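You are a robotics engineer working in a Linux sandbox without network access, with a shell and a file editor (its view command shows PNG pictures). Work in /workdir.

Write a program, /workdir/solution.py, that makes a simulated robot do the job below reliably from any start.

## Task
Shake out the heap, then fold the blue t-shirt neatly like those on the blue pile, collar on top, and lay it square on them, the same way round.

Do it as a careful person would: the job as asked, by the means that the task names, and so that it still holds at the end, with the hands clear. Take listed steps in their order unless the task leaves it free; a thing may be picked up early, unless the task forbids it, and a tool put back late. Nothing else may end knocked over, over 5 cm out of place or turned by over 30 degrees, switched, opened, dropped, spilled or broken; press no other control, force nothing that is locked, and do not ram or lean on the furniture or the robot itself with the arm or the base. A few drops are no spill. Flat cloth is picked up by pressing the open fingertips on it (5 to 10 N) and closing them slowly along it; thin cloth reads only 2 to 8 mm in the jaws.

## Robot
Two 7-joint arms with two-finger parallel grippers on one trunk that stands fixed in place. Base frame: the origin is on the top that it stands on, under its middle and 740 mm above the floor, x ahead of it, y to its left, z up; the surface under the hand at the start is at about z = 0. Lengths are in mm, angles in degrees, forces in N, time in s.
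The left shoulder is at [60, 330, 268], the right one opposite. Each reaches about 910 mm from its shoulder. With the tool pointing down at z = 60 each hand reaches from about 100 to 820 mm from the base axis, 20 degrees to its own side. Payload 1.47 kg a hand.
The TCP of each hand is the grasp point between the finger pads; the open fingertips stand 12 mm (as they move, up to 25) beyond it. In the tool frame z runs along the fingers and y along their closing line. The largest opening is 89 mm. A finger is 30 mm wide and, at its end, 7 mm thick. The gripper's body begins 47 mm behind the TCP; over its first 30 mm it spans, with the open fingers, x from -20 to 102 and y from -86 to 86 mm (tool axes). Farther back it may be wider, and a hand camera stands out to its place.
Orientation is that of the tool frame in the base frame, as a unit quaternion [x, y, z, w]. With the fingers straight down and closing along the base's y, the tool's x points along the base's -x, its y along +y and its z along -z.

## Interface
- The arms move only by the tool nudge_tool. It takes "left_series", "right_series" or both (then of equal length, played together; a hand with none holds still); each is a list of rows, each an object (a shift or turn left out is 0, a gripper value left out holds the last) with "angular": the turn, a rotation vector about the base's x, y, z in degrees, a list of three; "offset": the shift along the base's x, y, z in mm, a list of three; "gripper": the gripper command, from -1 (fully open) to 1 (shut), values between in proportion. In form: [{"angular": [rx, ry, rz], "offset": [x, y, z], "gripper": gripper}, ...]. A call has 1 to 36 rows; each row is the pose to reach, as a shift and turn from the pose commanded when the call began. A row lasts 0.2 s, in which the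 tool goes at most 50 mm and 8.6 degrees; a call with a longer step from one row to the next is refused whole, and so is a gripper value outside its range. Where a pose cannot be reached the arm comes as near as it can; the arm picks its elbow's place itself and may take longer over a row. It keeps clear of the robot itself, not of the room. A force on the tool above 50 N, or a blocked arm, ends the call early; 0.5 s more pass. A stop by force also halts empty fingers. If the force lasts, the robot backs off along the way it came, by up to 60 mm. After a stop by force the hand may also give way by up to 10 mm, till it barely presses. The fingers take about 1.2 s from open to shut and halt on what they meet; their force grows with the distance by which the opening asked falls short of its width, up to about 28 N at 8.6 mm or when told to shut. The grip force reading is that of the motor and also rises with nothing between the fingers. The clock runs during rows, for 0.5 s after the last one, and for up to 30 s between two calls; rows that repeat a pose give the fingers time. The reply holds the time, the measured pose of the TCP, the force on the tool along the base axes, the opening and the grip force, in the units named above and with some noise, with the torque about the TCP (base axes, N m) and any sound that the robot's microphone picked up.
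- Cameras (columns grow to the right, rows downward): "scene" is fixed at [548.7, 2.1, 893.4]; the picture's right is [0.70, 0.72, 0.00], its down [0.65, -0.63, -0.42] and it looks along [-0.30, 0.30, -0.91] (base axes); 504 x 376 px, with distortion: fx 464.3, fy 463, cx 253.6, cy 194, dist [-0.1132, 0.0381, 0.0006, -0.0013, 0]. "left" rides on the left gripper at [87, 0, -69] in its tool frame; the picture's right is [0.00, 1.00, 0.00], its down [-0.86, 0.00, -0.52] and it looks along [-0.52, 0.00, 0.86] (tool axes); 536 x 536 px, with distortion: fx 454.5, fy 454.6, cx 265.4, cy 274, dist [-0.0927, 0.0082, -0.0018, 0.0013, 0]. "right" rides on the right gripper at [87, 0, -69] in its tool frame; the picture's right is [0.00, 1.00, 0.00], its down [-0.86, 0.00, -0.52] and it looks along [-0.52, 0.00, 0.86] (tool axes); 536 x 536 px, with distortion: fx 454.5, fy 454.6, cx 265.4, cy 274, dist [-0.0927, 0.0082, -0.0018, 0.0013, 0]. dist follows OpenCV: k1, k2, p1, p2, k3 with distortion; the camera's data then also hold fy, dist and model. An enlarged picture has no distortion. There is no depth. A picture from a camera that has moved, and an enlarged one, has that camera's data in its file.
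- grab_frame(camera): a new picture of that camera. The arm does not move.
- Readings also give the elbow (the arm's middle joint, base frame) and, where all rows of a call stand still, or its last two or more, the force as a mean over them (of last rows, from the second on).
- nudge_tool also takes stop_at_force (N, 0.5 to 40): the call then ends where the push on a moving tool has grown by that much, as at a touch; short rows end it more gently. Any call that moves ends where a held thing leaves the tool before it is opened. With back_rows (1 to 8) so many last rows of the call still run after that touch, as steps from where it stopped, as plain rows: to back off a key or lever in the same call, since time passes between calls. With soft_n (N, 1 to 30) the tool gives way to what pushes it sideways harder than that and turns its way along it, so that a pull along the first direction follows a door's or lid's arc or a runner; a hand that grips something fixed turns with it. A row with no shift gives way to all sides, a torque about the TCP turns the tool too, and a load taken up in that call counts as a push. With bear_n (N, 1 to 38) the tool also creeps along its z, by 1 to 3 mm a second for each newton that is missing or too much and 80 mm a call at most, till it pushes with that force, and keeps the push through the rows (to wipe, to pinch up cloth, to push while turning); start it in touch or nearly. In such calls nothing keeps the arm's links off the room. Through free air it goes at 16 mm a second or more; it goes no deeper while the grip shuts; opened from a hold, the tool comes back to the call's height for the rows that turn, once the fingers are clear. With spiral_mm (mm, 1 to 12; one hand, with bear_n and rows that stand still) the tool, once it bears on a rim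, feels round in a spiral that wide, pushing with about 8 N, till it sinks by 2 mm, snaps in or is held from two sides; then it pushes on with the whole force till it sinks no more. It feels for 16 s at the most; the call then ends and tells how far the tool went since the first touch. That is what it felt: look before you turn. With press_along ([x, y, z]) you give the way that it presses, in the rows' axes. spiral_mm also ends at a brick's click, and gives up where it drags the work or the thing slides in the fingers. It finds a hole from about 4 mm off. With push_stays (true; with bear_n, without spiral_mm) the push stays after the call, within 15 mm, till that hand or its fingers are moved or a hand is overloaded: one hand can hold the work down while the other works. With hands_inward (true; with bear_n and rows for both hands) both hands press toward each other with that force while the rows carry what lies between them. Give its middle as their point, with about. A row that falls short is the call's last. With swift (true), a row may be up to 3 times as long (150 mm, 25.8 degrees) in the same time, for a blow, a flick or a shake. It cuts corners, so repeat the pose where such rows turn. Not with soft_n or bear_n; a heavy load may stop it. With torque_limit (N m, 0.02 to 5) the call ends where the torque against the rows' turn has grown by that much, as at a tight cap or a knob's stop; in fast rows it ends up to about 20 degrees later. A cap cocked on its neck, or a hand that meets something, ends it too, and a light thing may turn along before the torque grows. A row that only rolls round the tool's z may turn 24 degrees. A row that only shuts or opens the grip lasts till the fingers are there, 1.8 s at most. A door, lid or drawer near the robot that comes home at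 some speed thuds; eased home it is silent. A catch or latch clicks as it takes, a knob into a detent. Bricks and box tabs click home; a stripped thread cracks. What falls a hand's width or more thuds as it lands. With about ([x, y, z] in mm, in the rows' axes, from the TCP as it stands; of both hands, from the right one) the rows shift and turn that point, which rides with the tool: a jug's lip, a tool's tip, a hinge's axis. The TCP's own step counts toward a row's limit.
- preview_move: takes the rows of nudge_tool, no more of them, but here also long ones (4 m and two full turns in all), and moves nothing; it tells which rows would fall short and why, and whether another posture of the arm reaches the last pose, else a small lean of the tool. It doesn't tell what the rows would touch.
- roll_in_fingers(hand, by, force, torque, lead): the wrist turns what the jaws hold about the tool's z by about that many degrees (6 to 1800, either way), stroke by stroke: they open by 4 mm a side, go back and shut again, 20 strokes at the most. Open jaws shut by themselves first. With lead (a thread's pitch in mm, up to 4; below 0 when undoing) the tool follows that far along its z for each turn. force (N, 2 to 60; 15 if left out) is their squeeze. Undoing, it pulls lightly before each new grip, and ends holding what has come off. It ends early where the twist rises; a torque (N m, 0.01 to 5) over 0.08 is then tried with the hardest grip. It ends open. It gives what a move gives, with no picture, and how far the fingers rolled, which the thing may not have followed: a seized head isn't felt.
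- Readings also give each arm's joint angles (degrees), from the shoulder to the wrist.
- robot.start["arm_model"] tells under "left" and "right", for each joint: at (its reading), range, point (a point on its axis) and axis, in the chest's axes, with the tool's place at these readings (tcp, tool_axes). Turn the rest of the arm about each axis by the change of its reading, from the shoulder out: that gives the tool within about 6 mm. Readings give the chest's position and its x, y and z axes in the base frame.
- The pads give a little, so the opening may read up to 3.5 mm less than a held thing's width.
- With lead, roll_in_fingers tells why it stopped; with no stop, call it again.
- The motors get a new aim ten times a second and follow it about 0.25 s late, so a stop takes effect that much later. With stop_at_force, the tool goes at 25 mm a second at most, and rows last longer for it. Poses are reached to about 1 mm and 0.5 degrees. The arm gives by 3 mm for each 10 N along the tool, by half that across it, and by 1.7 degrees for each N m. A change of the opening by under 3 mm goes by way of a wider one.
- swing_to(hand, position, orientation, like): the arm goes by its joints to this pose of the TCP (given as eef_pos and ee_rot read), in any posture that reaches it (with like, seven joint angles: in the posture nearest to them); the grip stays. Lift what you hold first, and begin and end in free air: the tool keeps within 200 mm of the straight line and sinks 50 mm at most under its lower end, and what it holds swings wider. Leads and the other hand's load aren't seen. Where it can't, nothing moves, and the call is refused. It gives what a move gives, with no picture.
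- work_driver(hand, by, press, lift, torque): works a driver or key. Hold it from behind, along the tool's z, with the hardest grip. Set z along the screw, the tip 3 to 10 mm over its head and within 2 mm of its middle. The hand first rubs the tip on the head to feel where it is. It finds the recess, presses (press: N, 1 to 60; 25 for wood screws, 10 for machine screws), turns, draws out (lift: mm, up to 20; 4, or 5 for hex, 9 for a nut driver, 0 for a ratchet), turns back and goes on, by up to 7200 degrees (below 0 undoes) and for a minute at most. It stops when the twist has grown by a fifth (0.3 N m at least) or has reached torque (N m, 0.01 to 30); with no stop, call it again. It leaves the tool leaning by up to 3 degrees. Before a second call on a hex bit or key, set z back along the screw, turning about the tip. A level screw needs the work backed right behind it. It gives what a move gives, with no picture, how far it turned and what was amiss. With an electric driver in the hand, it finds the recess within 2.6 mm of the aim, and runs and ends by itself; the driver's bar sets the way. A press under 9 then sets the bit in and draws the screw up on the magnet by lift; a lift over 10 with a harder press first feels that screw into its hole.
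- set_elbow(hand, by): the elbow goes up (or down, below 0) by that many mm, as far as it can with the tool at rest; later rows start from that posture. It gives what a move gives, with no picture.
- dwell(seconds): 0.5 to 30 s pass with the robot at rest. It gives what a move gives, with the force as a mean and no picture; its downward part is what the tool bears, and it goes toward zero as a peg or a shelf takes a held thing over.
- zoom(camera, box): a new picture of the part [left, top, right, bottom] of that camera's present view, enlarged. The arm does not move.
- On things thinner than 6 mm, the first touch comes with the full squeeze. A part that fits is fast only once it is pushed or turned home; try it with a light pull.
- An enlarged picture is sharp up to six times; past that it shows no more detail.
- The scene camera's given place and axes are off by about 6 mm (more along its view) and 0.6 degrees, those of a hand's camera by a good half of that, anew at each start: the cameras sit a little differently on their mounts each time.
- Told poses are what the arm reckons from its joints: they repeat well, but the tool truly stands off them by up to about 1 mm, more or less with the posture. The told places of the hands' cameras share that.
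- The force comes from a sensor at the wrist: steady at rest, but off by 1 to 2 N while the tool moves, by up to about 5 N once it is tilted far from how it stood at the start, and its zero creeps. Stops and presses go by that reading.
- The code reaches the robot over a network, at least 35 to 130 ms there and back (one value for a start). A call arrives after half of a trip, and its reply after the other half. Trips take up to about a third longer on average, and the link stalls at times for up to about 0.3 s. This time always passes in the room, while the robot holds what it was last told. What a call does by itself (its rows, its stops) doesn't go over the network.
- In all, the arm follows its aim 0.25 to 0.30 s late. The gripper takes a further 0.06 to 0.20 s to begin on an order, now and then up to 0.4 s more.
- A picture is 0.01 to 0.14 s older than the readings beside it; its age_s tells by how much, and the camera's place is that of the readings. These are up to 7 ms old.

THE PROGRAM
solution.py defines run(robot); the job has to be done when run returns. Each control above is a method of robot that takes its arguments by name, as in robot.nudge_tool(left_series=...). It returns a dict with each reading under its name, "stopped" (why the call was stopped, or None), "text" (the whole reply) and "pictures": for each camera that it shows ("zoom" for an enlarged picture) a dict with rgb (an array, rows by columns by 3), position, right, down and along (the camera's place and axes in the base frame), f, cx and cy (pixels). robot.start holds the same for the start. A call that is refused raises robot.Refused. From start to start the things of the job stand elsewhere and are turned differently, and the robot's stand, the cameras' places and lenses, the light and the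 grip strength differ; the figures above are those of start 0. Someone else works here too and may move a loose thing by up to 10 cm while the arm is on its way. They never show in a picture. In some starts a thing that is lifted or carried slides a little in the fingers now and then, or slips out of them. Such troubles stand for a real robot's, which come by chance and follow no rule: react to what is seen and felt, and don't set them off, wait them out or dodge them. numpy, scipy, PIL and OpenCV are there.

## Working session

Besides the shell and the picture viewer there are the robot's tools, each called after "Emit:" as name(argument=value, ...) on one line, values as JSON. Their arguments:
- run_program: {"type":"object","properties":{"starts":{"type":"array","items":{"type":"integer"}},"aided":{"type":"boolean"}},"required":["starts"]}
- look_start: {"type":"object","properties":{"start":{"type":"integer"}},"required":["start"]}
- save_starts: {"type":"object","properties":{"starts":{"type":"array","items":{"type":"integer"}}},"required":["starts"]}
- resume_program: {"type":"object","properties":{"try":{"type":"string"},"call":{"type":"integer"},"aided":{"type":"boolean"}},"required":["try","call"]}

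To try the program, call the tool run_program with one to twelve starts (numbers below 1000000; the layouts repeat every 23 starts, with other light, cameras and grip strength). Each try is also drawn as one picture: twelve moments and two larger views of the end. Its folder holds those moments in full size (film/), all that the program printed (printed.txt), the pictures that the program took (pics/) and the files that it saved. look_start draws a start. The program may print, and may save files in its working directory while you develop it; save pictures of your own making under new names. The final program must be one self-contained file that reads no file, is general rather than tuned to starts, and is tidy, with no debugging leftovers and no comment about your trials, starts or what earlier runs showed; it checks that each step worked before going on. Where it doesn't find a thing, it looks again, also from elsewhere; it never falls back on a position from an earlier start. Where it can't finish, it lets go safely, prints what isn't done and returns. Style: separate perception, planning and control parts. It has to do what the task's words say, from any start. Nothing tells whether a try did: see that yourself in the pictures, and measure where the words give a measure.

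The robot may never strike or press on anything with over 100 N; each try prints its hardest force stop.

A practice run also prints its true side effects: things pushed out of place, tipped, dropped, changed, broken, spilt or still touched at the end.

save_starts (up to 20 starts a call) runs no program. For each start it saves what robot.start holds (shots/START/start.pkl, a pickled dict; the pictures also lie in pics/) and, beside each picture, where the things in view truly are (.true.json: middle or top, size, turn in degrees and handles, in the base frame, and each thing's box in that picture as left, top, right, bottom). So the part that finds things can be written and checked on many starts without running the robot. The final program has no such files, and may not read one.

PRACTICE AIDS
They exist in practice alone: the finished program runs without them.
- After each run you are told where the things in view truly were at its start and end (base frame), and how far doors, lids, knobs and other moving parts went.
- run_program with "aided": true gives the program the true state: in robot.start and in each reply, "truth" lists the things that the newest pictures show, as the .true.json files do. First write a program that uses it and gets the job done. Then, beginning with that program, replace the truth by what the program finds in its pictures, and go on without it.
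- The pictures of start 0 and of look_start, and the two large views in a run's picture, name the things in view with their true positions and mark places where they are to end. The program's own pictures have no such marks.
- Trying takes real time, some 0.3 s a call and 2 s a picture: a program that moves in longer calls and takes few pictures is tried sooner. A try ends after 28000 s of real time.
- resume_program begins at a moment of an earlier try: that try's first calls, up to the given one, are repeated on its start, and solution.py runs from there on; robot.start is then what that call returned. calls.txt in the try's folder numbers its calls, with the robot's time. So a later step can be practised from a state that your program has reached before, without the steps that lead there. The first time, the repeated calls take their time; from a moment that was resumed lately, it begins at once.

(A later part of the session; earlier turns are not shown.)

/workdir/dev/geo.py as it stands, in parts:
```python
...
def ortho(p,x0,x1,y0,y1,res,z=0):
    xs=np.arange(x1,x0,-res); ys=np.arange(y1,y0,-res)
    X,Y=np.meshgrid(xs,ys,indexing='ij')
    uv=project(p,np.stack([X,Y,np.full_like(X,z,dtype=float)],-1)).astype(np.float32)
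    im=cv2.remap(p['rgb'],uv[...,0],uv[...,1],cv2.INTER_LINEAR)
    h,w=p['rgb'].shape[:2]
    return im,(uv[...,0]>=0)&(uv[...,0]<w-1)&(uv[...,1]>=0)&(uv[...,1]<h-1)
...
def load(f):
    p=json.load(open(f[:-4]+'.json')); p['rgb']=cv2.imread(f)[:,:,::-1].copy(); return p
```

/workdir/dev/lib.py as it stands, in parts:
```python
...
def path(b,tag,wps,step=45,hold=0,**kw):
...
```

```bash
cd /workdir; ls; ls runs | head -100; wc -l dev/*; cat dev/lib.py
```

```text
dev
pics
runs
shots
solution.py
start0
view
002_start1
004_start0
005_start0
006_start0
006_start23
006_start46
006_start69
007_start46
008_start46
009_start117
009_start140
009_start163
009_start186
009_start2
009_start209
009_start232
009_start25
009_start255
009_start48
009_start71
009_start94
010_start2
010_start209
010_start94
      0 dev/__pycache__
     21 dev/geo.py
     31 dev/kin.py
    148 dev/lib.py
     13 dev/mont.py
     19 dev/sheet.py
     20 dev/sheet2.py
    252 total
import time, os, json, pickle, numpy as np, cv2
from scipy.spatial.transform import Rotation as Rot
import builtins
def print(*a,**k):
    with open('log.txt','a') as f: builtins.print(*a,file=f)
DOWN=Rot.from_quat([0,1,0,0])
def rz(a): return Rot.from_euler('z',a,degrees=True)
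def yawed(a): return rz(a)*DOWN
def tilted(yaw,az,tilt):
    "tool yawed, then its fingers leaned by tilt toward azimuth az"
    ax=np.array([np.sin(np.radians(az)),-np.cos(np.radians(az)),0])
    return Rot.from_rotvec(ax*np.radians(tilt))*yawed(yaw)
class B:
    def __init__(s,robot):
        s.r=robot; s.last=robot.start; s.n=0; s.t0=time.time(); s.truth=None
        if 'left_eef_pos' not in s.last: s.last=robot.dwell(seconds=0.5)
    def pos(s,h): return np.array(s.last[h+'_eef_pos'],float)
    def rot(s,h): return Rot.from_quat(s.last[h+'_ee_rot'])
    def log(s,tag):
        l=s.last; s.n+=1
        extra=[x for x in l['text'].split('\n') if not any(x.startswith(k) for k in('left_','right_','time','chest','left joints','right joints'))]
        print(f"#{s.n} [{time.time()-s.t0:6.1f}] t={l['time']} {tag} stop={l['stopped']} {extra}",flush=True)
        for h in('left','right'):
            print('    ',h[0],l[h+'_eef_pos'],'F',l[h+'_wrist_force'],'gap',l[h+'_finger_gap'],l[h+'_grasp_force'],'J',[int(j) for j in l[h+'_joint angles']])
    def tr(s,l):
        for t in l.get('truth',[]) or []:
            if t['name']=='blue t-shirt':
                s.truth=t; print('     T',{k:np.array(v).astype(int).tolist() if k!='lies_open' else v for k,v in t.items() if k in('centre','top_z','own_corners','lies_open','neck')})
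    def move(s,tag,step=45,hold=0,nmin=1,**kw):
        goals={h:kw.pop(h) for h in('left','right') if h in kw}
        n=nmin; D={}
        for h,(p,R,g) in goals.items():
            d=np.zeros(3) if p is None else np.array(p,float)-s.pos(h)
            a=np.zeros(3) if R is None else np.degrees((R*s.rot(h).inv()).as_rotvec())
            D[h]=(d,a,g); n=max(n,int(np.ceil(np.linalg.norm(d)/step)),int(np.ceil(np.linalg.norm(a)/8.3)))
        for h,(d,a,g) in D.items():
            rows=[]
            for i in range(1,n+hold+1):
                f=min(1,i/n); r={'offset':(d*f).tolist(),'angular':(a*f).tolist()}
                if g is not None: r['gripper']=g
                rows.append(r)
            kw[h+'_series']=rows
        s.last=s.r.nudge_tool(**kw); s.log(tag)
    def rows(s,tag,**kw):
        s.last=s.r.nudge_tool(**kw); s.log(tag)
    def dwell(s,t):
        s.last=s.r.dwell(seconds=t); s.log('dwell')
    def look(s,c):
        l=s.r.grab_frame(camera=c); s.n+=1; print(f'#{s.n} [{time.time()-s.t0:6.1f}] look',c); s.tr(l)
        return l['pictures'][c]
from kin import Arm
def startno(): return int(os.getcwd().split('start')[-1].split('_')[0])
def grip(gap): return float(np.clip(1-2*gap/89,-1,1))
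def tip(gap): return 12+np.sqrt(55**2-(gap/2-9)**2)-42
CAM=np.array([87,0,-69.]); CAX=np.array([[0,1,0],[-.856,0,-.517],[-.517,0,.856]]).T
def campose(c,target,roll):
    z=np.array(target,float)-c; z/=np.linalg.norm(z)
    x=np.cross(z,[0,0,1.]) if abs(z[2])<.99 else np.array([0,1.,0]); x/=np.linalg.norm(x); y=np.cross(z,x)
    R=Rot.from_matrix(np.c_[x,y,z]@rz(roll).as_matrix()@CAX.T)
    return np.array(c)-R.apply(CAM),R
def swing(b,h,p,R,like=None):
    kw={} if like is None else {'like':[float(x) for x in like]}
    b.last=b.r.swing_to(hand=h,position=[float(x) for x in p],orientation=R.as_quat().tolist(),**kw); b.log('swing '+h)
def pinch(b,hands,gap,force=6,n=5):
    g=grip(gap)
    rows=[{'gripper':g}]*2+[{'gripper':float(x)} for x in np.linspace(g,1,n+1)[1:]]+[{'gripper':1}]
    b.rows('pinch',bear_n=force,**{h+'_series':rows for h in hands})
def shake(b,hands,amp,n=3):
    rows=[]
    for i in range(n): rows+=[{'offset':list(map(float,amp))},{'offset':[0,0,0]}]
    b.rows('shake',swift=True,**{h+'_series':rows for h in hands})
def unit(v): v=np.array(v,float); return v/np.linalg.norm(v)
def az(v): return float(np.degrees(np.arctan2(v[1],v[0])))
def dirv(a): return np.array([np.cos(np.radians(a)),np.sin(np.radians(a))])
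def P3(xy,z): return np.array([xy[0],xy[1],z],float)
def path(b,tag,wps,step=45,hold=0,**kw):
    "wps: list of dict hand->(pos,R,g) [, 'n':rows]"
    hands=[h for h in('left','right') if any(h in w for w in wps)]
    cur={h:(b.pos(h),b.rot(h),None) for h in hands}; seq=[]
    for w in wps:
        n=w.get('n',1); goal={}
        for h in hands:
            p,R,g=w.get(h,(None,None,None)); p0,R0,g0=cur[h]
            goal[h]=(p0 if p is None else np.array(p,float),R0 if R is None else R,g0 if g is None else g)
            n=max(n,int(np.ceil(np.linalg.norm(goal[h][0]-p0)/w.get('step',step))),int(np.ceil(np.degrees((goal[h][1]*R0.inv()).magnitude())/8.2)))
        for i in range(1,n+1):
            f=i/n
            seq.append({h:(cur[h][0]+(goal[h][0]-cur[h][0])*f,Rot.from_rotvec((goal[h][1]*cur[h][1].inv()).as_rotvec()*f)*cur[h][1],goal[h][2]) for h in hands})
        cur=goal
    seq+=[seq[-1]]*hold
    while seq:
        part=[]
        for e in seq[:36]:
            if any((e[h][1]*b.rot(h).inv()).magnitude()>np.radians(170) for h in hands): break
            part.append(e)
        seq=seq[len(part):]
        ser={}
        for h in hands:
            rows=[]
            for e in part:
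                r={'offset':(e[h][0]-b.pos(h)).tolist(),'angular':np.degrees((e[h][1]*b.rot(h).inv()).as_rotvec()).tolist()}
                if e[h][2] is not None: r['gripper']=e[h][2]
                rows.append(r)
            ser[h+'_series']=rows
        b.rows(tag,**ser,**kw)
def topview(b,h,xy,height=560,yaw=-90):
    R=tilted(yaw,yaw+180,31.1)
    return P3(xy,height)-R.apply(CAM),R
SH={'left':np.array([60,330.]),'right':np.array([60,-330.])}
def AW(a,w): return (a*np.array([1,1.])+(548-w)*np.array([1,-1.]))/np.sqrt(2)
def pick_yaw(h,xy,closing,pref=-170):
    mid=az(np.array(xy[:2])-SH[h])+pref
    y=closing-90
    return y+180*np.round((mid-y)/180)
def qpinch(b,hands,gap,force=6,n=5):
    g=grip(gap)
    gs=[g]*2+[float(x) for x in np.linspace(g,1,n+1)[1:]]+[1,1]
    rows=[{'gripper':x,'angular':[0,0,0.3*(i%2)]} for i,x in enumerate(gs)]
    b.rows('pinch',bear_n=force,**{h+'_series':rows for h in hands})
def shake2(b,hands,amp,n=3,rep=1):
    rows=[]
    for i in range(n): rows+=[{'offset':list(map(float,amp))}]*rep+[{'offset':[0,0,0]}]*rep
    b.rows('shake',swift=True,**{h+'_series':rows for h in hands})
class Pair:
    def __init__(s,b,yaws):
        s.b=b; d=(b.pos('left')-b.pos('right'))[:2]; s.phi0=az(d); s.yaws=yaws; s.half=np.linalg.norm(d)/2
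    def sync(s): s.half=np.linalg.norm((s.b.pos('left')-s.b.pos('right'))[:2])/2
    def at(s,c,z,phi,half=None,**k):
        half=s.half if half is None else half; u=dirv(phi)*half; t=phi-s.phi0
        return dict(left=(P3(np.array(c)+u,z),yawed(s.yaws['left']+t),1),right=(P3(np.array(c)-u,z),yawed(s.yaws['right']+t),1),**k)
def yaw_of(b,h):
    x=b.rot(h).apply([-1,0,0]); y=az(x); mid=az(b.pos(h)[:2]-SH[h])-180
    return y+360*np.round((mid-y)/360)
def goto(b,tag,goals,zsafe=130,hold=0):
    "goals hand->(xyz,yaw,g): up, over (turning the long way if need be), down"
    y0={h:yaw_of(b,h) for h in goals}; p0={h:b.pos(h) for h in goals}
    wps=[{h:(P3(p0[h],max(p0[h][2],zsafe)),None,None) for h in goals}] if any(p0[h][2]<zsafe-5 for h in goals) else []
    for f in(1/3,2/3,1):
        wps.append({h:(P3(p0[h][:2]*(1-f)+np.array(p[:2])*f,max(zsafe,p0[h][2]*(1-f)+max(p[2],zsafe)*f)),yawed(y0[h]*(1-f)+y*f),g) for h,(p,y,g) in goals.items()})
    if any(p[2]<zsafe for p,y,g in goals.values()): wps.append({h:(p,None,g) for h,(p,y,g) in goals.items()})
    path(b,tag,wps,hold=hold)
def release(b,hands,up=90,gap=50):
    path(b,'open',[{**{h:(None,None,grip(gap)) for h in hands},'n':4},{h:(b.pos(h)+[0,0,up],None,grip(gap)) for h in hands}])
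def overview(b,c):
    p,o=topview(b,'left',c,600,-130)
    goto(b,'park',{'left':(P3(np.array(c)+[40,120],330),-130,-1),'right':([280,-250,300],-130,-1)})
    path(b,'view',[{'left':(p,o,-1)}])
    return b.look('left')wc: dev/__pycache__: Is a directory
```

```bash
cd /workdir; cat dev/geo.py dev/kin.py dev/mont.py; cat solution.py; ls dev view | head -100
```

```text
import numpy as np, cv2
def project(p,P):
    P=np.asarray(P,float); d=P-np.asarray(p['position'])
    z=d@np.asarray(p['along']); x=d@np.asarray(p['right'])/z; y=d@np.asarray(p['down'])/z
    k=p.get('dist'); r2=x*x+y*y
    ok=(z>1)&(r2<1.2)
    if k is not None:
        g=1+k[0]*r2+k[1]*r2*r2+k[4]*r2**3
        x,y=x*g+2*k[2]*x*y+k[3]*(r2+2*x*x), y*g+k[2]*(r2+2*y*y)+2*k[3]*x*y
    u=p['f']*x+p['cx']; v=p.get('fy',p['f'])*y+p['cy']
    return np.stack([np.where(ok,u,-1e4),np.where(ok,v,-1e4)],-1)
def ortho(p,x0,x1,y0,y1,res,z=0):
    xs=np.arange(x1,x0,-res); ys=np.arange(y1,y0,-res)
    X,Y=np.meshgrid(xs,ys,indexing='ij')
    uv=project(p,np.stack([X,Y,np.full_like(X,z,dtype=float)],-1)).astype(np.float32)
    im=cv2.remap(p['rgb'],uv[...,0],uv[...,1],cv2.INTER_LINEAR)
    h,w=p['rgb'].shape[:2]
    return im,(uv[...,0]>=0)&(uv[...,0]<w-1)&(uv[...,1]>=0)&(uv[...,1]<h-1)
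import json
def load(f):
    p=json.load(open(f[:-4]+'.json')); p['rgb']=cv2.imread(f)[:,:,::-1].copy(); return p
import numpy as np
from scipy.spatial.transform import Rotation as Rot
def rodr(a,t):
    K=np.array([[0,-a[2],a[1]],[a[2],0,-a[0]],[-a[1],a[0],0]])
    return np.eye(3)+np.sin(t)*K+(1-np.cos(t))*K@K
class Arm:
    def __init__(s,start,h):
        m=start['arm_model'][h]; c=np.array(start['chest position'])
        s.at=np.array(m['at']); s.rng=np.array(m['range']); s.pt=np.array(m['point'])+c
        s.ax=np.array(m['axis']); s.ax/=np.linalg.norm(s.ax,axis=1)[:,None]
        s.tcp=np.array(m['tcp'])+c; s.R=Rot.from_matrix(np.array(m['tool_axes']).T).as_matrix()
    def fk(s,q):
        R=np.eye(3); t=np.zeros(3); P=[];A=[]
        for i in range(7):
            P.append(R@s.pt[i]+t); A.append(R@s.ax[i])
            r=rodr(s.ax[i],np.radians(q[i]-s.at[i]))
            t=t+R@(s.pt[i]-r@s.pt[i]); R=R@r
        return R@s.tcp+t,R@s.R,np.array(P),np.array(A)
    def ik(s,p,R,q0,it=60,bias=0.1):
        q=np.array(q0,float); R=R.as_matrix() if hasattr(R,'as_matrix') else R
        for k in range(it):
            t,r,P,A=s.fk(q)
            e=np.r_[(p-t)/300,Rot.from_matrix(R@r.T).as_rotvec()]
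            J=np.vstack([np.cross(A,t-P).T/300,A.T])
            n=np.linalg.norm(e)
            if n>0.3: e=e*0.3/n
            Ji=J.T@np.linalg.inv(J@J.T+1e-3*np.eye(6))
            z=np.zeros(7); z[2]=-np.radians(q[2])*bias if k<it-10 else 0
            q=np.clip(q+np.degrees(Ji@e+(np.eye(7)-Ji@J)@z),s.rng[:,0]+2,s.rng[:,1]-2)
        t,r,P,A=s.fk(q)
        return q,np.linalg.norm(p-t),np.degrees(Rot.from_matrix(R@r.T).magnitude())
import cv2,numpy as np,sys,glob
# usage: mont.py out cols size files...
out,cols,size=sys.argv[1],int(sys.argv[2]),int(sys.argv[3])
ims=[]
for f in sys.argv[4:]:
    im=cv2.imread(f); s=size/max(im.shape[:2]); im=cv2.resize(im,None,fx=s,fy=s,interpolation=cv2.INTER_AREA if s<1 else cv2.INTER_CUBIC)
    ims.append((f,im))
H=max(i.shape[0] for f,i in ims); W=max(i.shape[1] for f,i in ims); T=[]
for f,im in ims:
    c=np.zeros((H,W,3),np.uint8); c[:im.shape[0],:im.shape[1]]=im
    p=f.split('/'); cv2.putText(c,(p[1].split('start')[-1]+' ' if len(p)>2 else '')+p[-1][:-4],(3,14),0,0.5,(0,0,255),1,cv2.LINE_AA); T.append(c)
while len(T)%cols: T.append(np.zeros_like(T[0]))
cv2.imwrite(out,np.vstack([np.hstack(T[i:i+cols]) for i in range(0,len(T),cols)]))
import sys; sys.path.insert(0,'/workdir/dev')
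from lib import *
def run(robot):
    b=B(robot); A={h:Arm(robot.start,h) for h in SH}
    def elbow(h,by):
        try: b.last=robot.set_elbow(hand=h,by=by); b.log(f'elbow {h} {by}')
        except Exception as e: print('refused',e)
    def fix(h):
        q=np.array(b.last[h+'_joint angles']); q0=q.copy(); q0[2]=0
        q0[0]=az(b.pos(h)[:2]-SH[h])*(1 if h=='right' else -1)
        q1,e,a=A[h].ik(b.pos(h),b.rot(h),q0,bias=.5); print('want',q1.round(),e,a)
        try: swing(b,h,b.pos(h),b.rot(h),q1)
        except Exception as e: print('refused',e)
    goto(b,'a',{'left':([400,330,330],-170,-1),'right':([330,-120,330],-130,-1)})
    if startno()==2:
        for h in SH: elbow(h,100)
    else:
        for h in SH: fix(h)
    for i in range(2):
        goto(b,'b',{'left':([480,180,450],-120,-1),'right':([300,-30,450],-40,-1)})
        goto(b,'c',{'left':([330,330,300],-200,-1),'right':([230,0,200],-200,-1)})
        goto(b,'d',{'left':([600,100,250],-130,-1),'right':([420,-150,200],-130,-1)})
        if startno()==2:
            for h in SH: elbow(h,100)
        else:
            for h in SH: fix(h)
    print(robot.preview_move(left_series=[{'offset':[200,0,0]}]))
dev:
__pycache__
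geo.py
kin.py
lib.py
mont.py
sheet.py
sheet2.py

view:
a.png
sheet0.png
sheet1.png
```

View /workdir/view/sheet0.png

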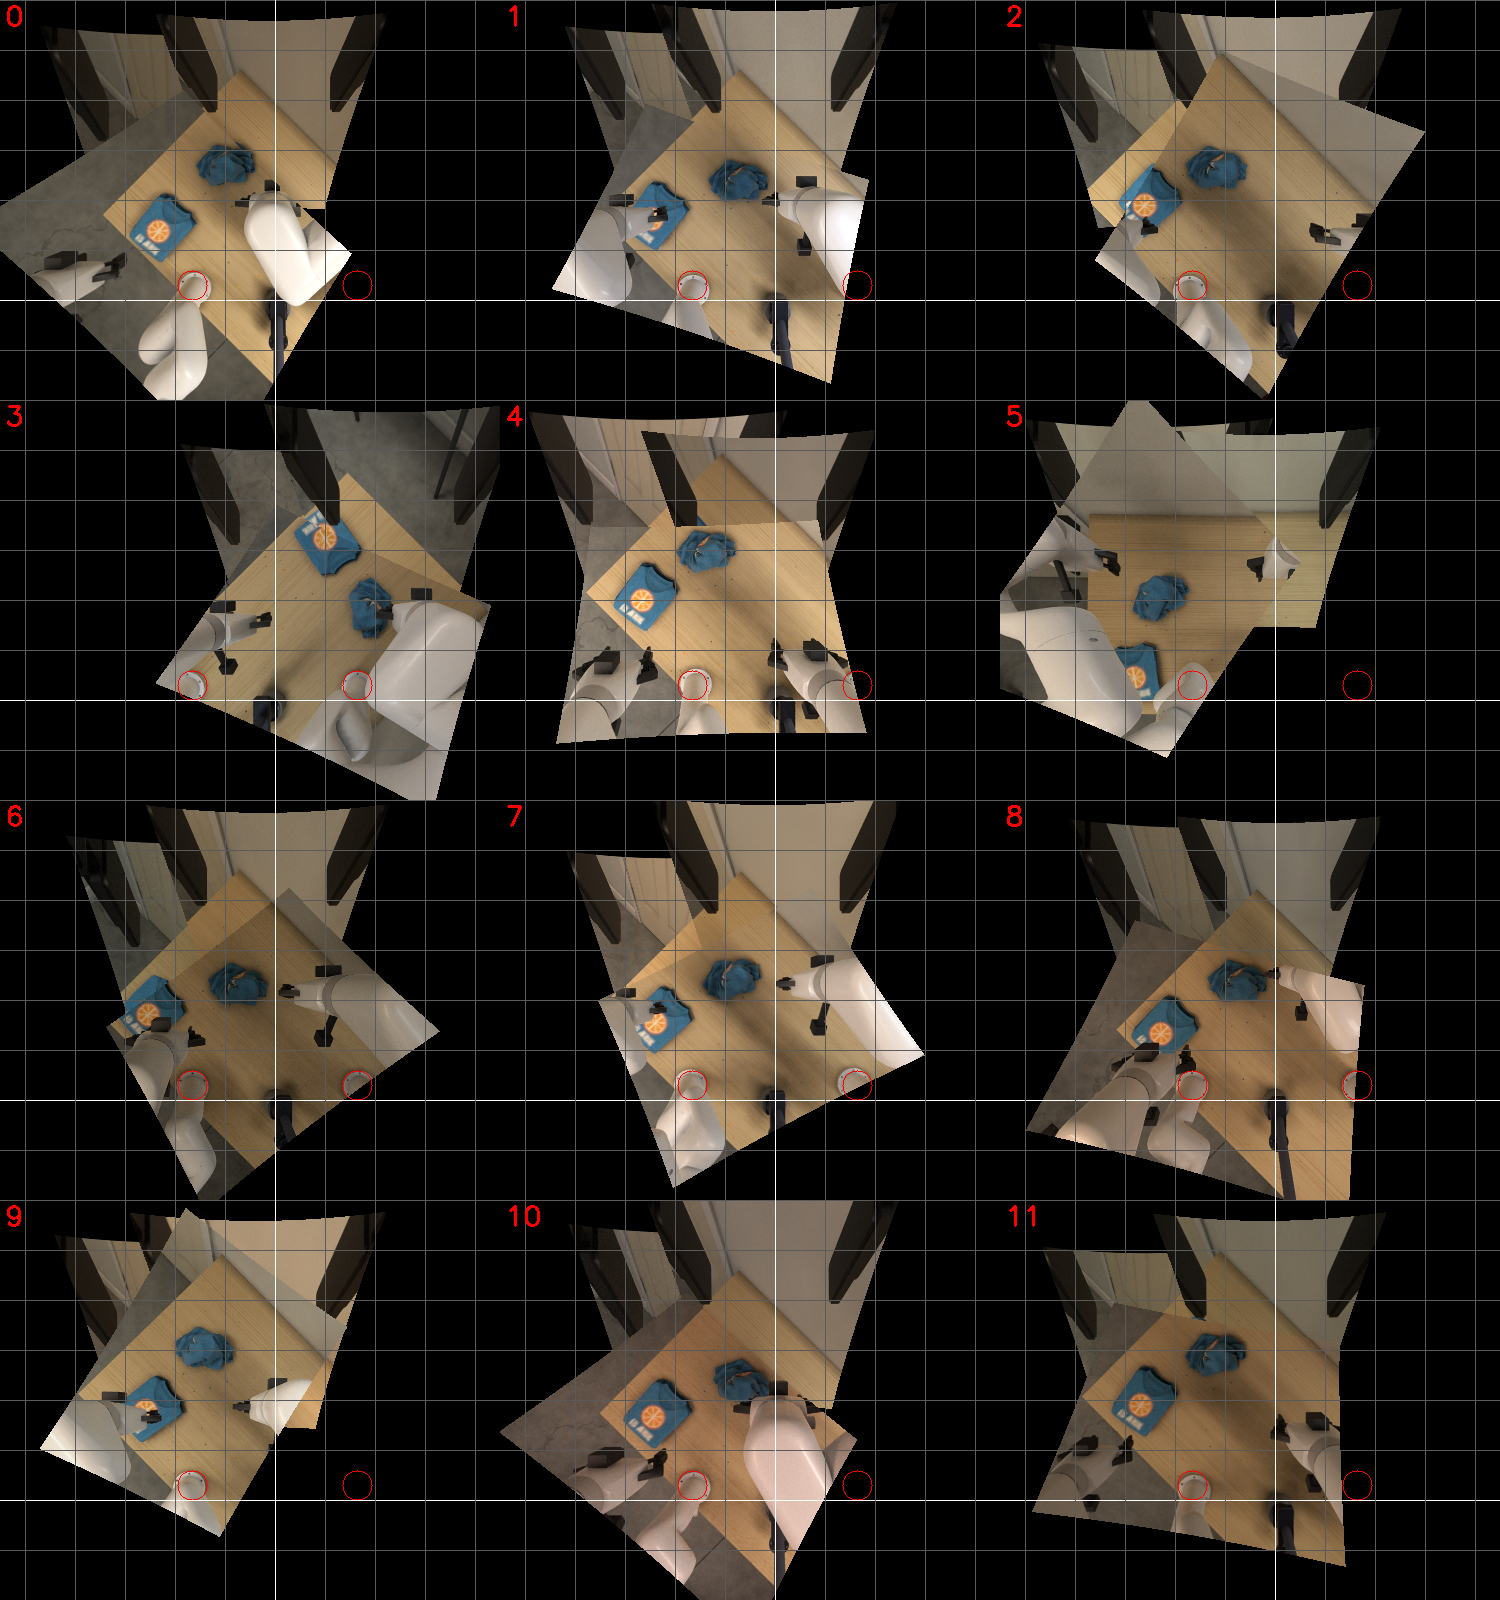

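```bash
cd /workdir; ls runs/009_start71 runs/009_start71/pics runs/009_start71/film; cat runs/009_start71/calls.txt | cut -c1-150; ls start0/pics shots/0 shots/0/pics; cat shots/0/pics/*scene.true.json | head -c 3000
```

```text
runs/009_start71:
calls.txt
film
film.png
pics
printed.txt
solution.py

runs/009_start71/film:
00_0s.png
01_7s.png
02_13s.png
03_21s.png
04_28s.png
05_33s.png
06_33s.png
07_40s.png
08_48s.png
09_53s.png
10_59s.png
11_61s.png

runs/009_start71/pics:
000_left.json
000_left.png
000_right.json
000_right.png
000_scene.json
000_scene.png
010_left.json
010_left.png
011_right.json
011_right.png
018_left.json
018_left.png
025_left.json
025_left.png
026_right.json
026_right.png
033_left.json
033_left.png
1 4.8 s nudge_tool
2 7.0 s nudge_tool
3 9.4 s nudge_tool
4 13.5 s nudge_tool
5 17.4 s nudge_tool
6 21.0 s nudge_tool
7 21.1 s grab_frame
8 21.1 s grab_frame
9 25.2 s nudge_tool
10 28.0 s nudge_tool
11 31.0 s nudge_tool
12 33.0 s nudge_tool
13 33.1 s grab_frame
14 37.5 s nudge_tool
15 40.0 s nudge_tool
16 43.2 s nudge_tool
17 47.8 s nudge_tool
18 48.1 s grab_frame
19 48.1 s grab_frame
20 53.1 s nudge_tool
21 55.8 s nudge_tool
22 59.2 s nudge_tool
23 61.2 s nudge_tool
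24 61.2 s grab_frame
shots/0:
pics
start.pkl

shots/0/pics:
000_left.json
000_left.png
000_left.true.json
000_right.json
000_right.png
000_right.true.json
000_scene.json
000_scene.png
000_scene.true.json

start0/pics:
000_left.json
000_left.png
000_right.json
000_right.png
000_scene.json
000_scene.png
{"time_s": 0.0, "things": [{"name": "blue t-shirt", "centre": [545.0, 201.0, 36.0], "corners": [[504.0, 305.0, 9.0], [522.0, 86.0, 5.0], [601.0, 122.0, 13.0], [560.0, 319.0, 6.0]], "top_z": 125.0, "own_corners": [[483.0, 250.0, 2.0], [547.0, 214.0, 2.0], [526.0, 99.0, 1.0], [553.0, 300.0, 1.0]], "lies_open": 0.19, "neck": [603.0, 140.0, 5.0], "box": [271, 272, 374, 380]}, {"name": "folded blue t-shirt", "centre": [307.0, 450.0, 31.0], "size": [189.0, 229.0, 21.0], "yaw": -130.0, "tilt": 0, "foot_top_z": [21.0, 42.0], "box": [274, 117, 367, 210]}, {"name": "folded blue t-shirt", "centre": [320.0, 446.0, 10.0], "size": [189.0, 229.0, 21.0], "yaw": -133.0, "tilt": 0, "foot_top_z": [-2.0, 22.0], "box": [281, 130, 366, 215]}]}
```

```bash
cd /workdir; cat runs/009_start71/solution.py; python3 dev/mont.py view/a.png 3 536 runs/009_start71/pics/{010_left,011_right,018_left,025_left,026_right,033_left}.png
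```

```text
import sys; sys.path.insert(0,'/workdir/dev')
from lib import *
H=('left','right')
def run(robot):
    b=B(robot); v=startno()//23
    pin,shk,lay=v%3,(v//3)%2,v//6
    T=[t for t in robot.start['truth'] if t['name']=='blue t-shirt'][0]
    c2,c3=[np.array(T['own_corners'][i][:2]) for i in(2,3)]
    rot=az(c3-c2)-az([27,201]); M=rz(rot).as_matrix()[:2,:2]
    X=lambda p:c2+M@(np.array(p,float)-[526,99])
    if pin==0: pl,pr,cl,cr,gap=X([550,317]),X([560,92]),90,90,34
    if pin==1: pl,pr,cl,cr,gap=X([551,306]),X([553,96]),0,0,56
    if pin==2: pl,pr,cl,cr,gap=X([550,314]),X([535,94]),90,90,40
    yaws={'left':pick_yaw('left',pl,cl+rot),'right':pick_yaw('right',pr,cr+rot)}
    print('variant',pin,shk,lay,yaws)
    goto(b,'over',{'left':(P3(pl,tip(gap)+8),yaws['left'],grip(gap)),'right':(P3(pr,tip(gap)+8),yaws['right'],grip(gap))},zsafe=170)
    qpinch(b,H,gap)
    P=Pair(b,yaws)
    path(b,'lift',[P.at((pl+pr)/2,150,P.phi0),P.at(AW(340,330),450,55,175)])
    path(b,'stretch',[P.at(AW(340,330),450,55,270)],step=20,stop_at_force=3); P.sync()
    def sh(phi):
        if shk==0: shake2(b,H,[0,0,-140],3,2)
        else: shake2(b,H,list(dirv(phi+90)*140)+[-30],3,2)
    sh(55); b.look('left'); b.look('right')
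    path(b,'lay',[P.at(AW(330,480),370,50),P.at(AW(330,170),60,45),P.at(AW(330,150),35,45)])
    release(b,H)
    overview(b,AW(330,300))
    k=[np.array(c[:2],float) for c in b.truth['own_corners'][:2]]; k.sort(key=lambda p:-p[1]); L,R=k
    u=unit(L-R); n=np.array([u[1],-u[0]]); n*=np.sign(n@(L-np.array(b.truth['centre'][:2])))
    gap=34
    if lay==0: l,r,cl=L-u*18-n*8,R+u*18-n*8,az(n)
    else: l,r,cl=L-u*8-n*18,R+u*8-n*18,az(u)
    yaws={'left':pick_yaw('left',l,cl),'right':pick_yaw('right',r,cl)}
    goto(b,'over',{'left':(P3(l,tip(gap)+5),yaws['left'],grip(gap)),'right':(P3(r,tip(gap)+5),yaws['right'],grip(gap))})
    qpinch(b,H,gap)
    P=Pair(b,yaws)
    path(b,'lift',[P.at(AW(330,340),250,P.phi0),P.at(AW(330,320),500,50)])
    sh(50); b.look('left'); b.look('right')
    if lay==0: path(b,'lay',[P.at(AW(350,560),450,50),P.at(AW(340,400),350,50),P.at(AW(330,150),60,45),P.at(AW(330,130),30,45)])
    else: path(b,'lay',[P.at(AW(330,130),450,45),P.at(AW(330,290),350,45),P.at(AW(330,530),60,45),P.at(AW(330,550),30,45)])
    release(b,H)
    overview(b,AW(330,340))
```

View /workdir/view/a.png

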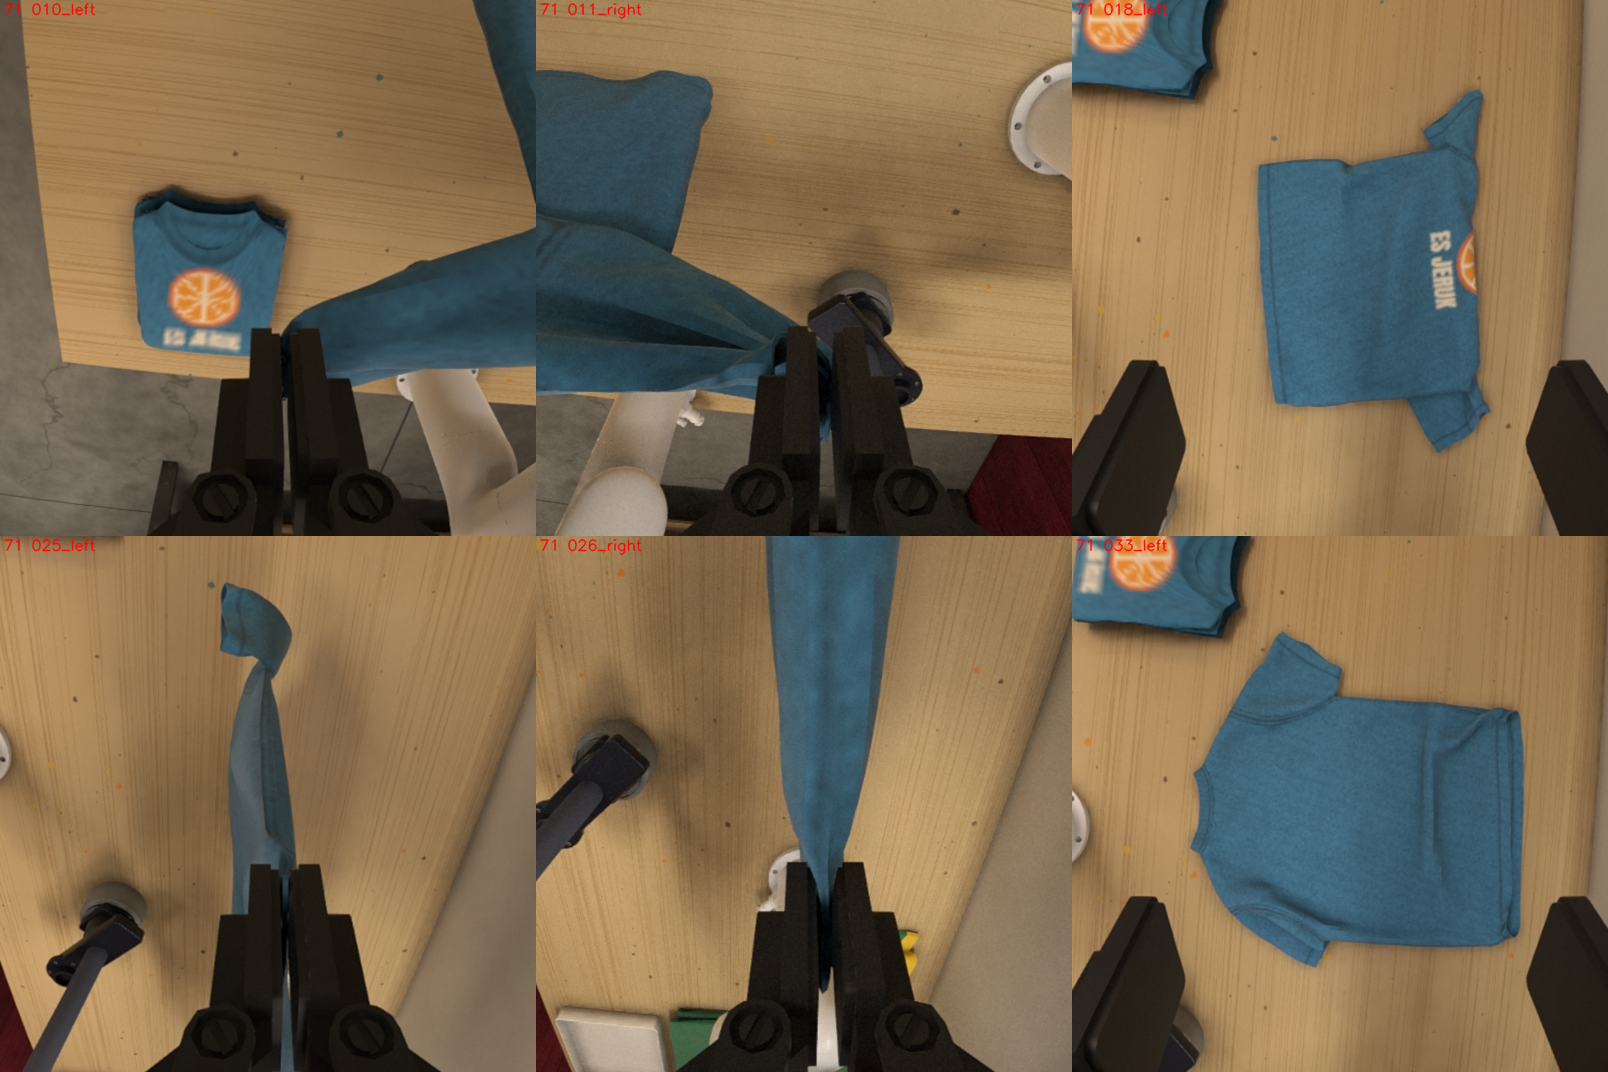

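```bash
cd /workdir; cat > dev/ov.py <<'E'
import sys; sys.path.insert(0,'/workdir/dev')
from geo import *
def grid(im,x1,y1,res,step=50):
    im=im[:,:,::-1].copy(); h,w=im.shape[:2]
    for x in range(int(x1//step*step),int(x1-h*res),-step):
        r=int((x1-x)/res); cv2.line(im,(0,r),(w,r),(0,0,0) if x%100==0 else (90,90,90),1); cv2.putText(im,str(x),(2,r-2),0,.4,(0,0,255),1)
    for y in range(int(y1//step*step),int(y1-w*res),-step):
        c=int((y1-y)/res); cv2.line(im,(c,0),(c,h),(0,0,0) if y%100==0 else (90,90,90),1); cv2.putText(im,str(y),(c+2,10),0,.4,(0,0,255),1)
    return im
if __name__=='__main__':
    x0,x1,y0,y1,res,z=map(float,sys.argv[1:7]); T=[]
    for f in sys.argv[7:]:
        im,ok=ortho(load(f),x0,x1,y0,y1,res,z); g=grid(im,x1,y1,res); T.append(cv2.addWeighted(g,.5,im[:,:,::-1],.5,0))
    n=min(len(T),3)
    while len(T)%n: T.append(T[0]*0)
    cv2.imwrite('/workdir/view/a.png',np.vstack([np.hstack(T[i:i+n]) for i in range(0,len(T),n)]))
E
python3 dev/ov.py 100 800 -250 450 0.8 3 runs/009_start71/pics/033_left.png runs/009_start71/pics/018_left.png; grep -n "T {" runs/009_start71/printed.txt | tail -2; tail -c 1500 runs/009_start71/printed.txt
```

```text
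53:     T {'centre': [383, 63, 263], 'top_z': 489, 'own_corners': [[491, 191, 478], [293, -45, 471], [257, -84, 139], [508, 214, 127]], 'lies_open': 0.13, 'neck': [361, 72, 63]}
67:     T {'centre': [387, 71, 5], 'top_z': 32, 'own_corners': [[636, 40, 15], [443, -179, 18], [221, -37, 1], [461, 316, 2]], 'lies_open': 0.93, 'neck': [235, 205, 2]}
, 108, 3]
#18 [ 667.7] look left
     T {'centre': [374, 70, 264], 'top_z': 489, 'own_corners': [[491, 191, 478], [293, -45, 471], [233, -69, 142], [487, 236, 130]], 'lies_open': 0.16, 'neck': [343, 88, 65]}
#19 [ 670.5] look right
     T {'centre': [383, 63, 263], 'top_z': 489, 'own_corners': [[491, 191, 478], [293, -45, 471], [257, -84, 139], [508, 214, 127]], 'lies_open': 0.13, 'neck': [361, 72, 63]}
#20 [ 725.8] t=53.1 lay stop=None []
     l [627.2, 34.8, 31.4] F [0.0, -0.1, 2.8] gap 2.7 7.8 J [11, 48, 22, 82, -21, 52, 84]
     r [431.2, -160.2, 31.2] F [-0.2, 0.0, 1.3] gap 5.1 6.9 J [67, 14, -41, 141, 20, 29, -35]
#21 [ 749.2] t=55.8 open stop=None []
     l [626.9, 36.2, 118.7] F [0.1, 0.1, -0.2] gap 49.9 0.0 J [9, 41, 25, 79, -19, 63, 83]
     r [430.7, -159.9, 120.8] F [0.0, 0.2, -0.7] gap 50.3 0.0 J [73, -3, -48, 139, -4, 43, -17]
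#22 [ 755.9] t=59.2 park stop=None []
     l [420.9, 205.8, 330.9] F [0.2, 0.3, 0.4] gap 88.9 0.1 J [-8, -20, 22, 118, 7, 80, 61]
     r [280.0, -250.0, 299.2] F [0.3, 0.1, -0.4] gap 88.9 0.1 J [58, -56, -23, 143, -19, 90, -5]
#23 [ 758.5] t=61.2 view stop=None []
     l [355.5, 56.4, 495.9] F [-0.1, -0.2, -0.1] gap 88.9 0.1 J [-13, -9, 65, 81, -22, 108, 95]
     r [280.0, -249.9, 299.2] F [0.2, 0.1, -0.5] gap 88.9 0.0 J [58, -56, -23, 143, -19, 90, -5]
#24 [ 760.0] look left
     T {'centre': [387, 71, 5], 'top_z': 32, 'own_corners': [[636, 40, 15], [443, -179, 18], [221, -37, 1], [461, 316, 2]], 'lies_open': 0.93, 'neck': [235, 205, 2]}
```

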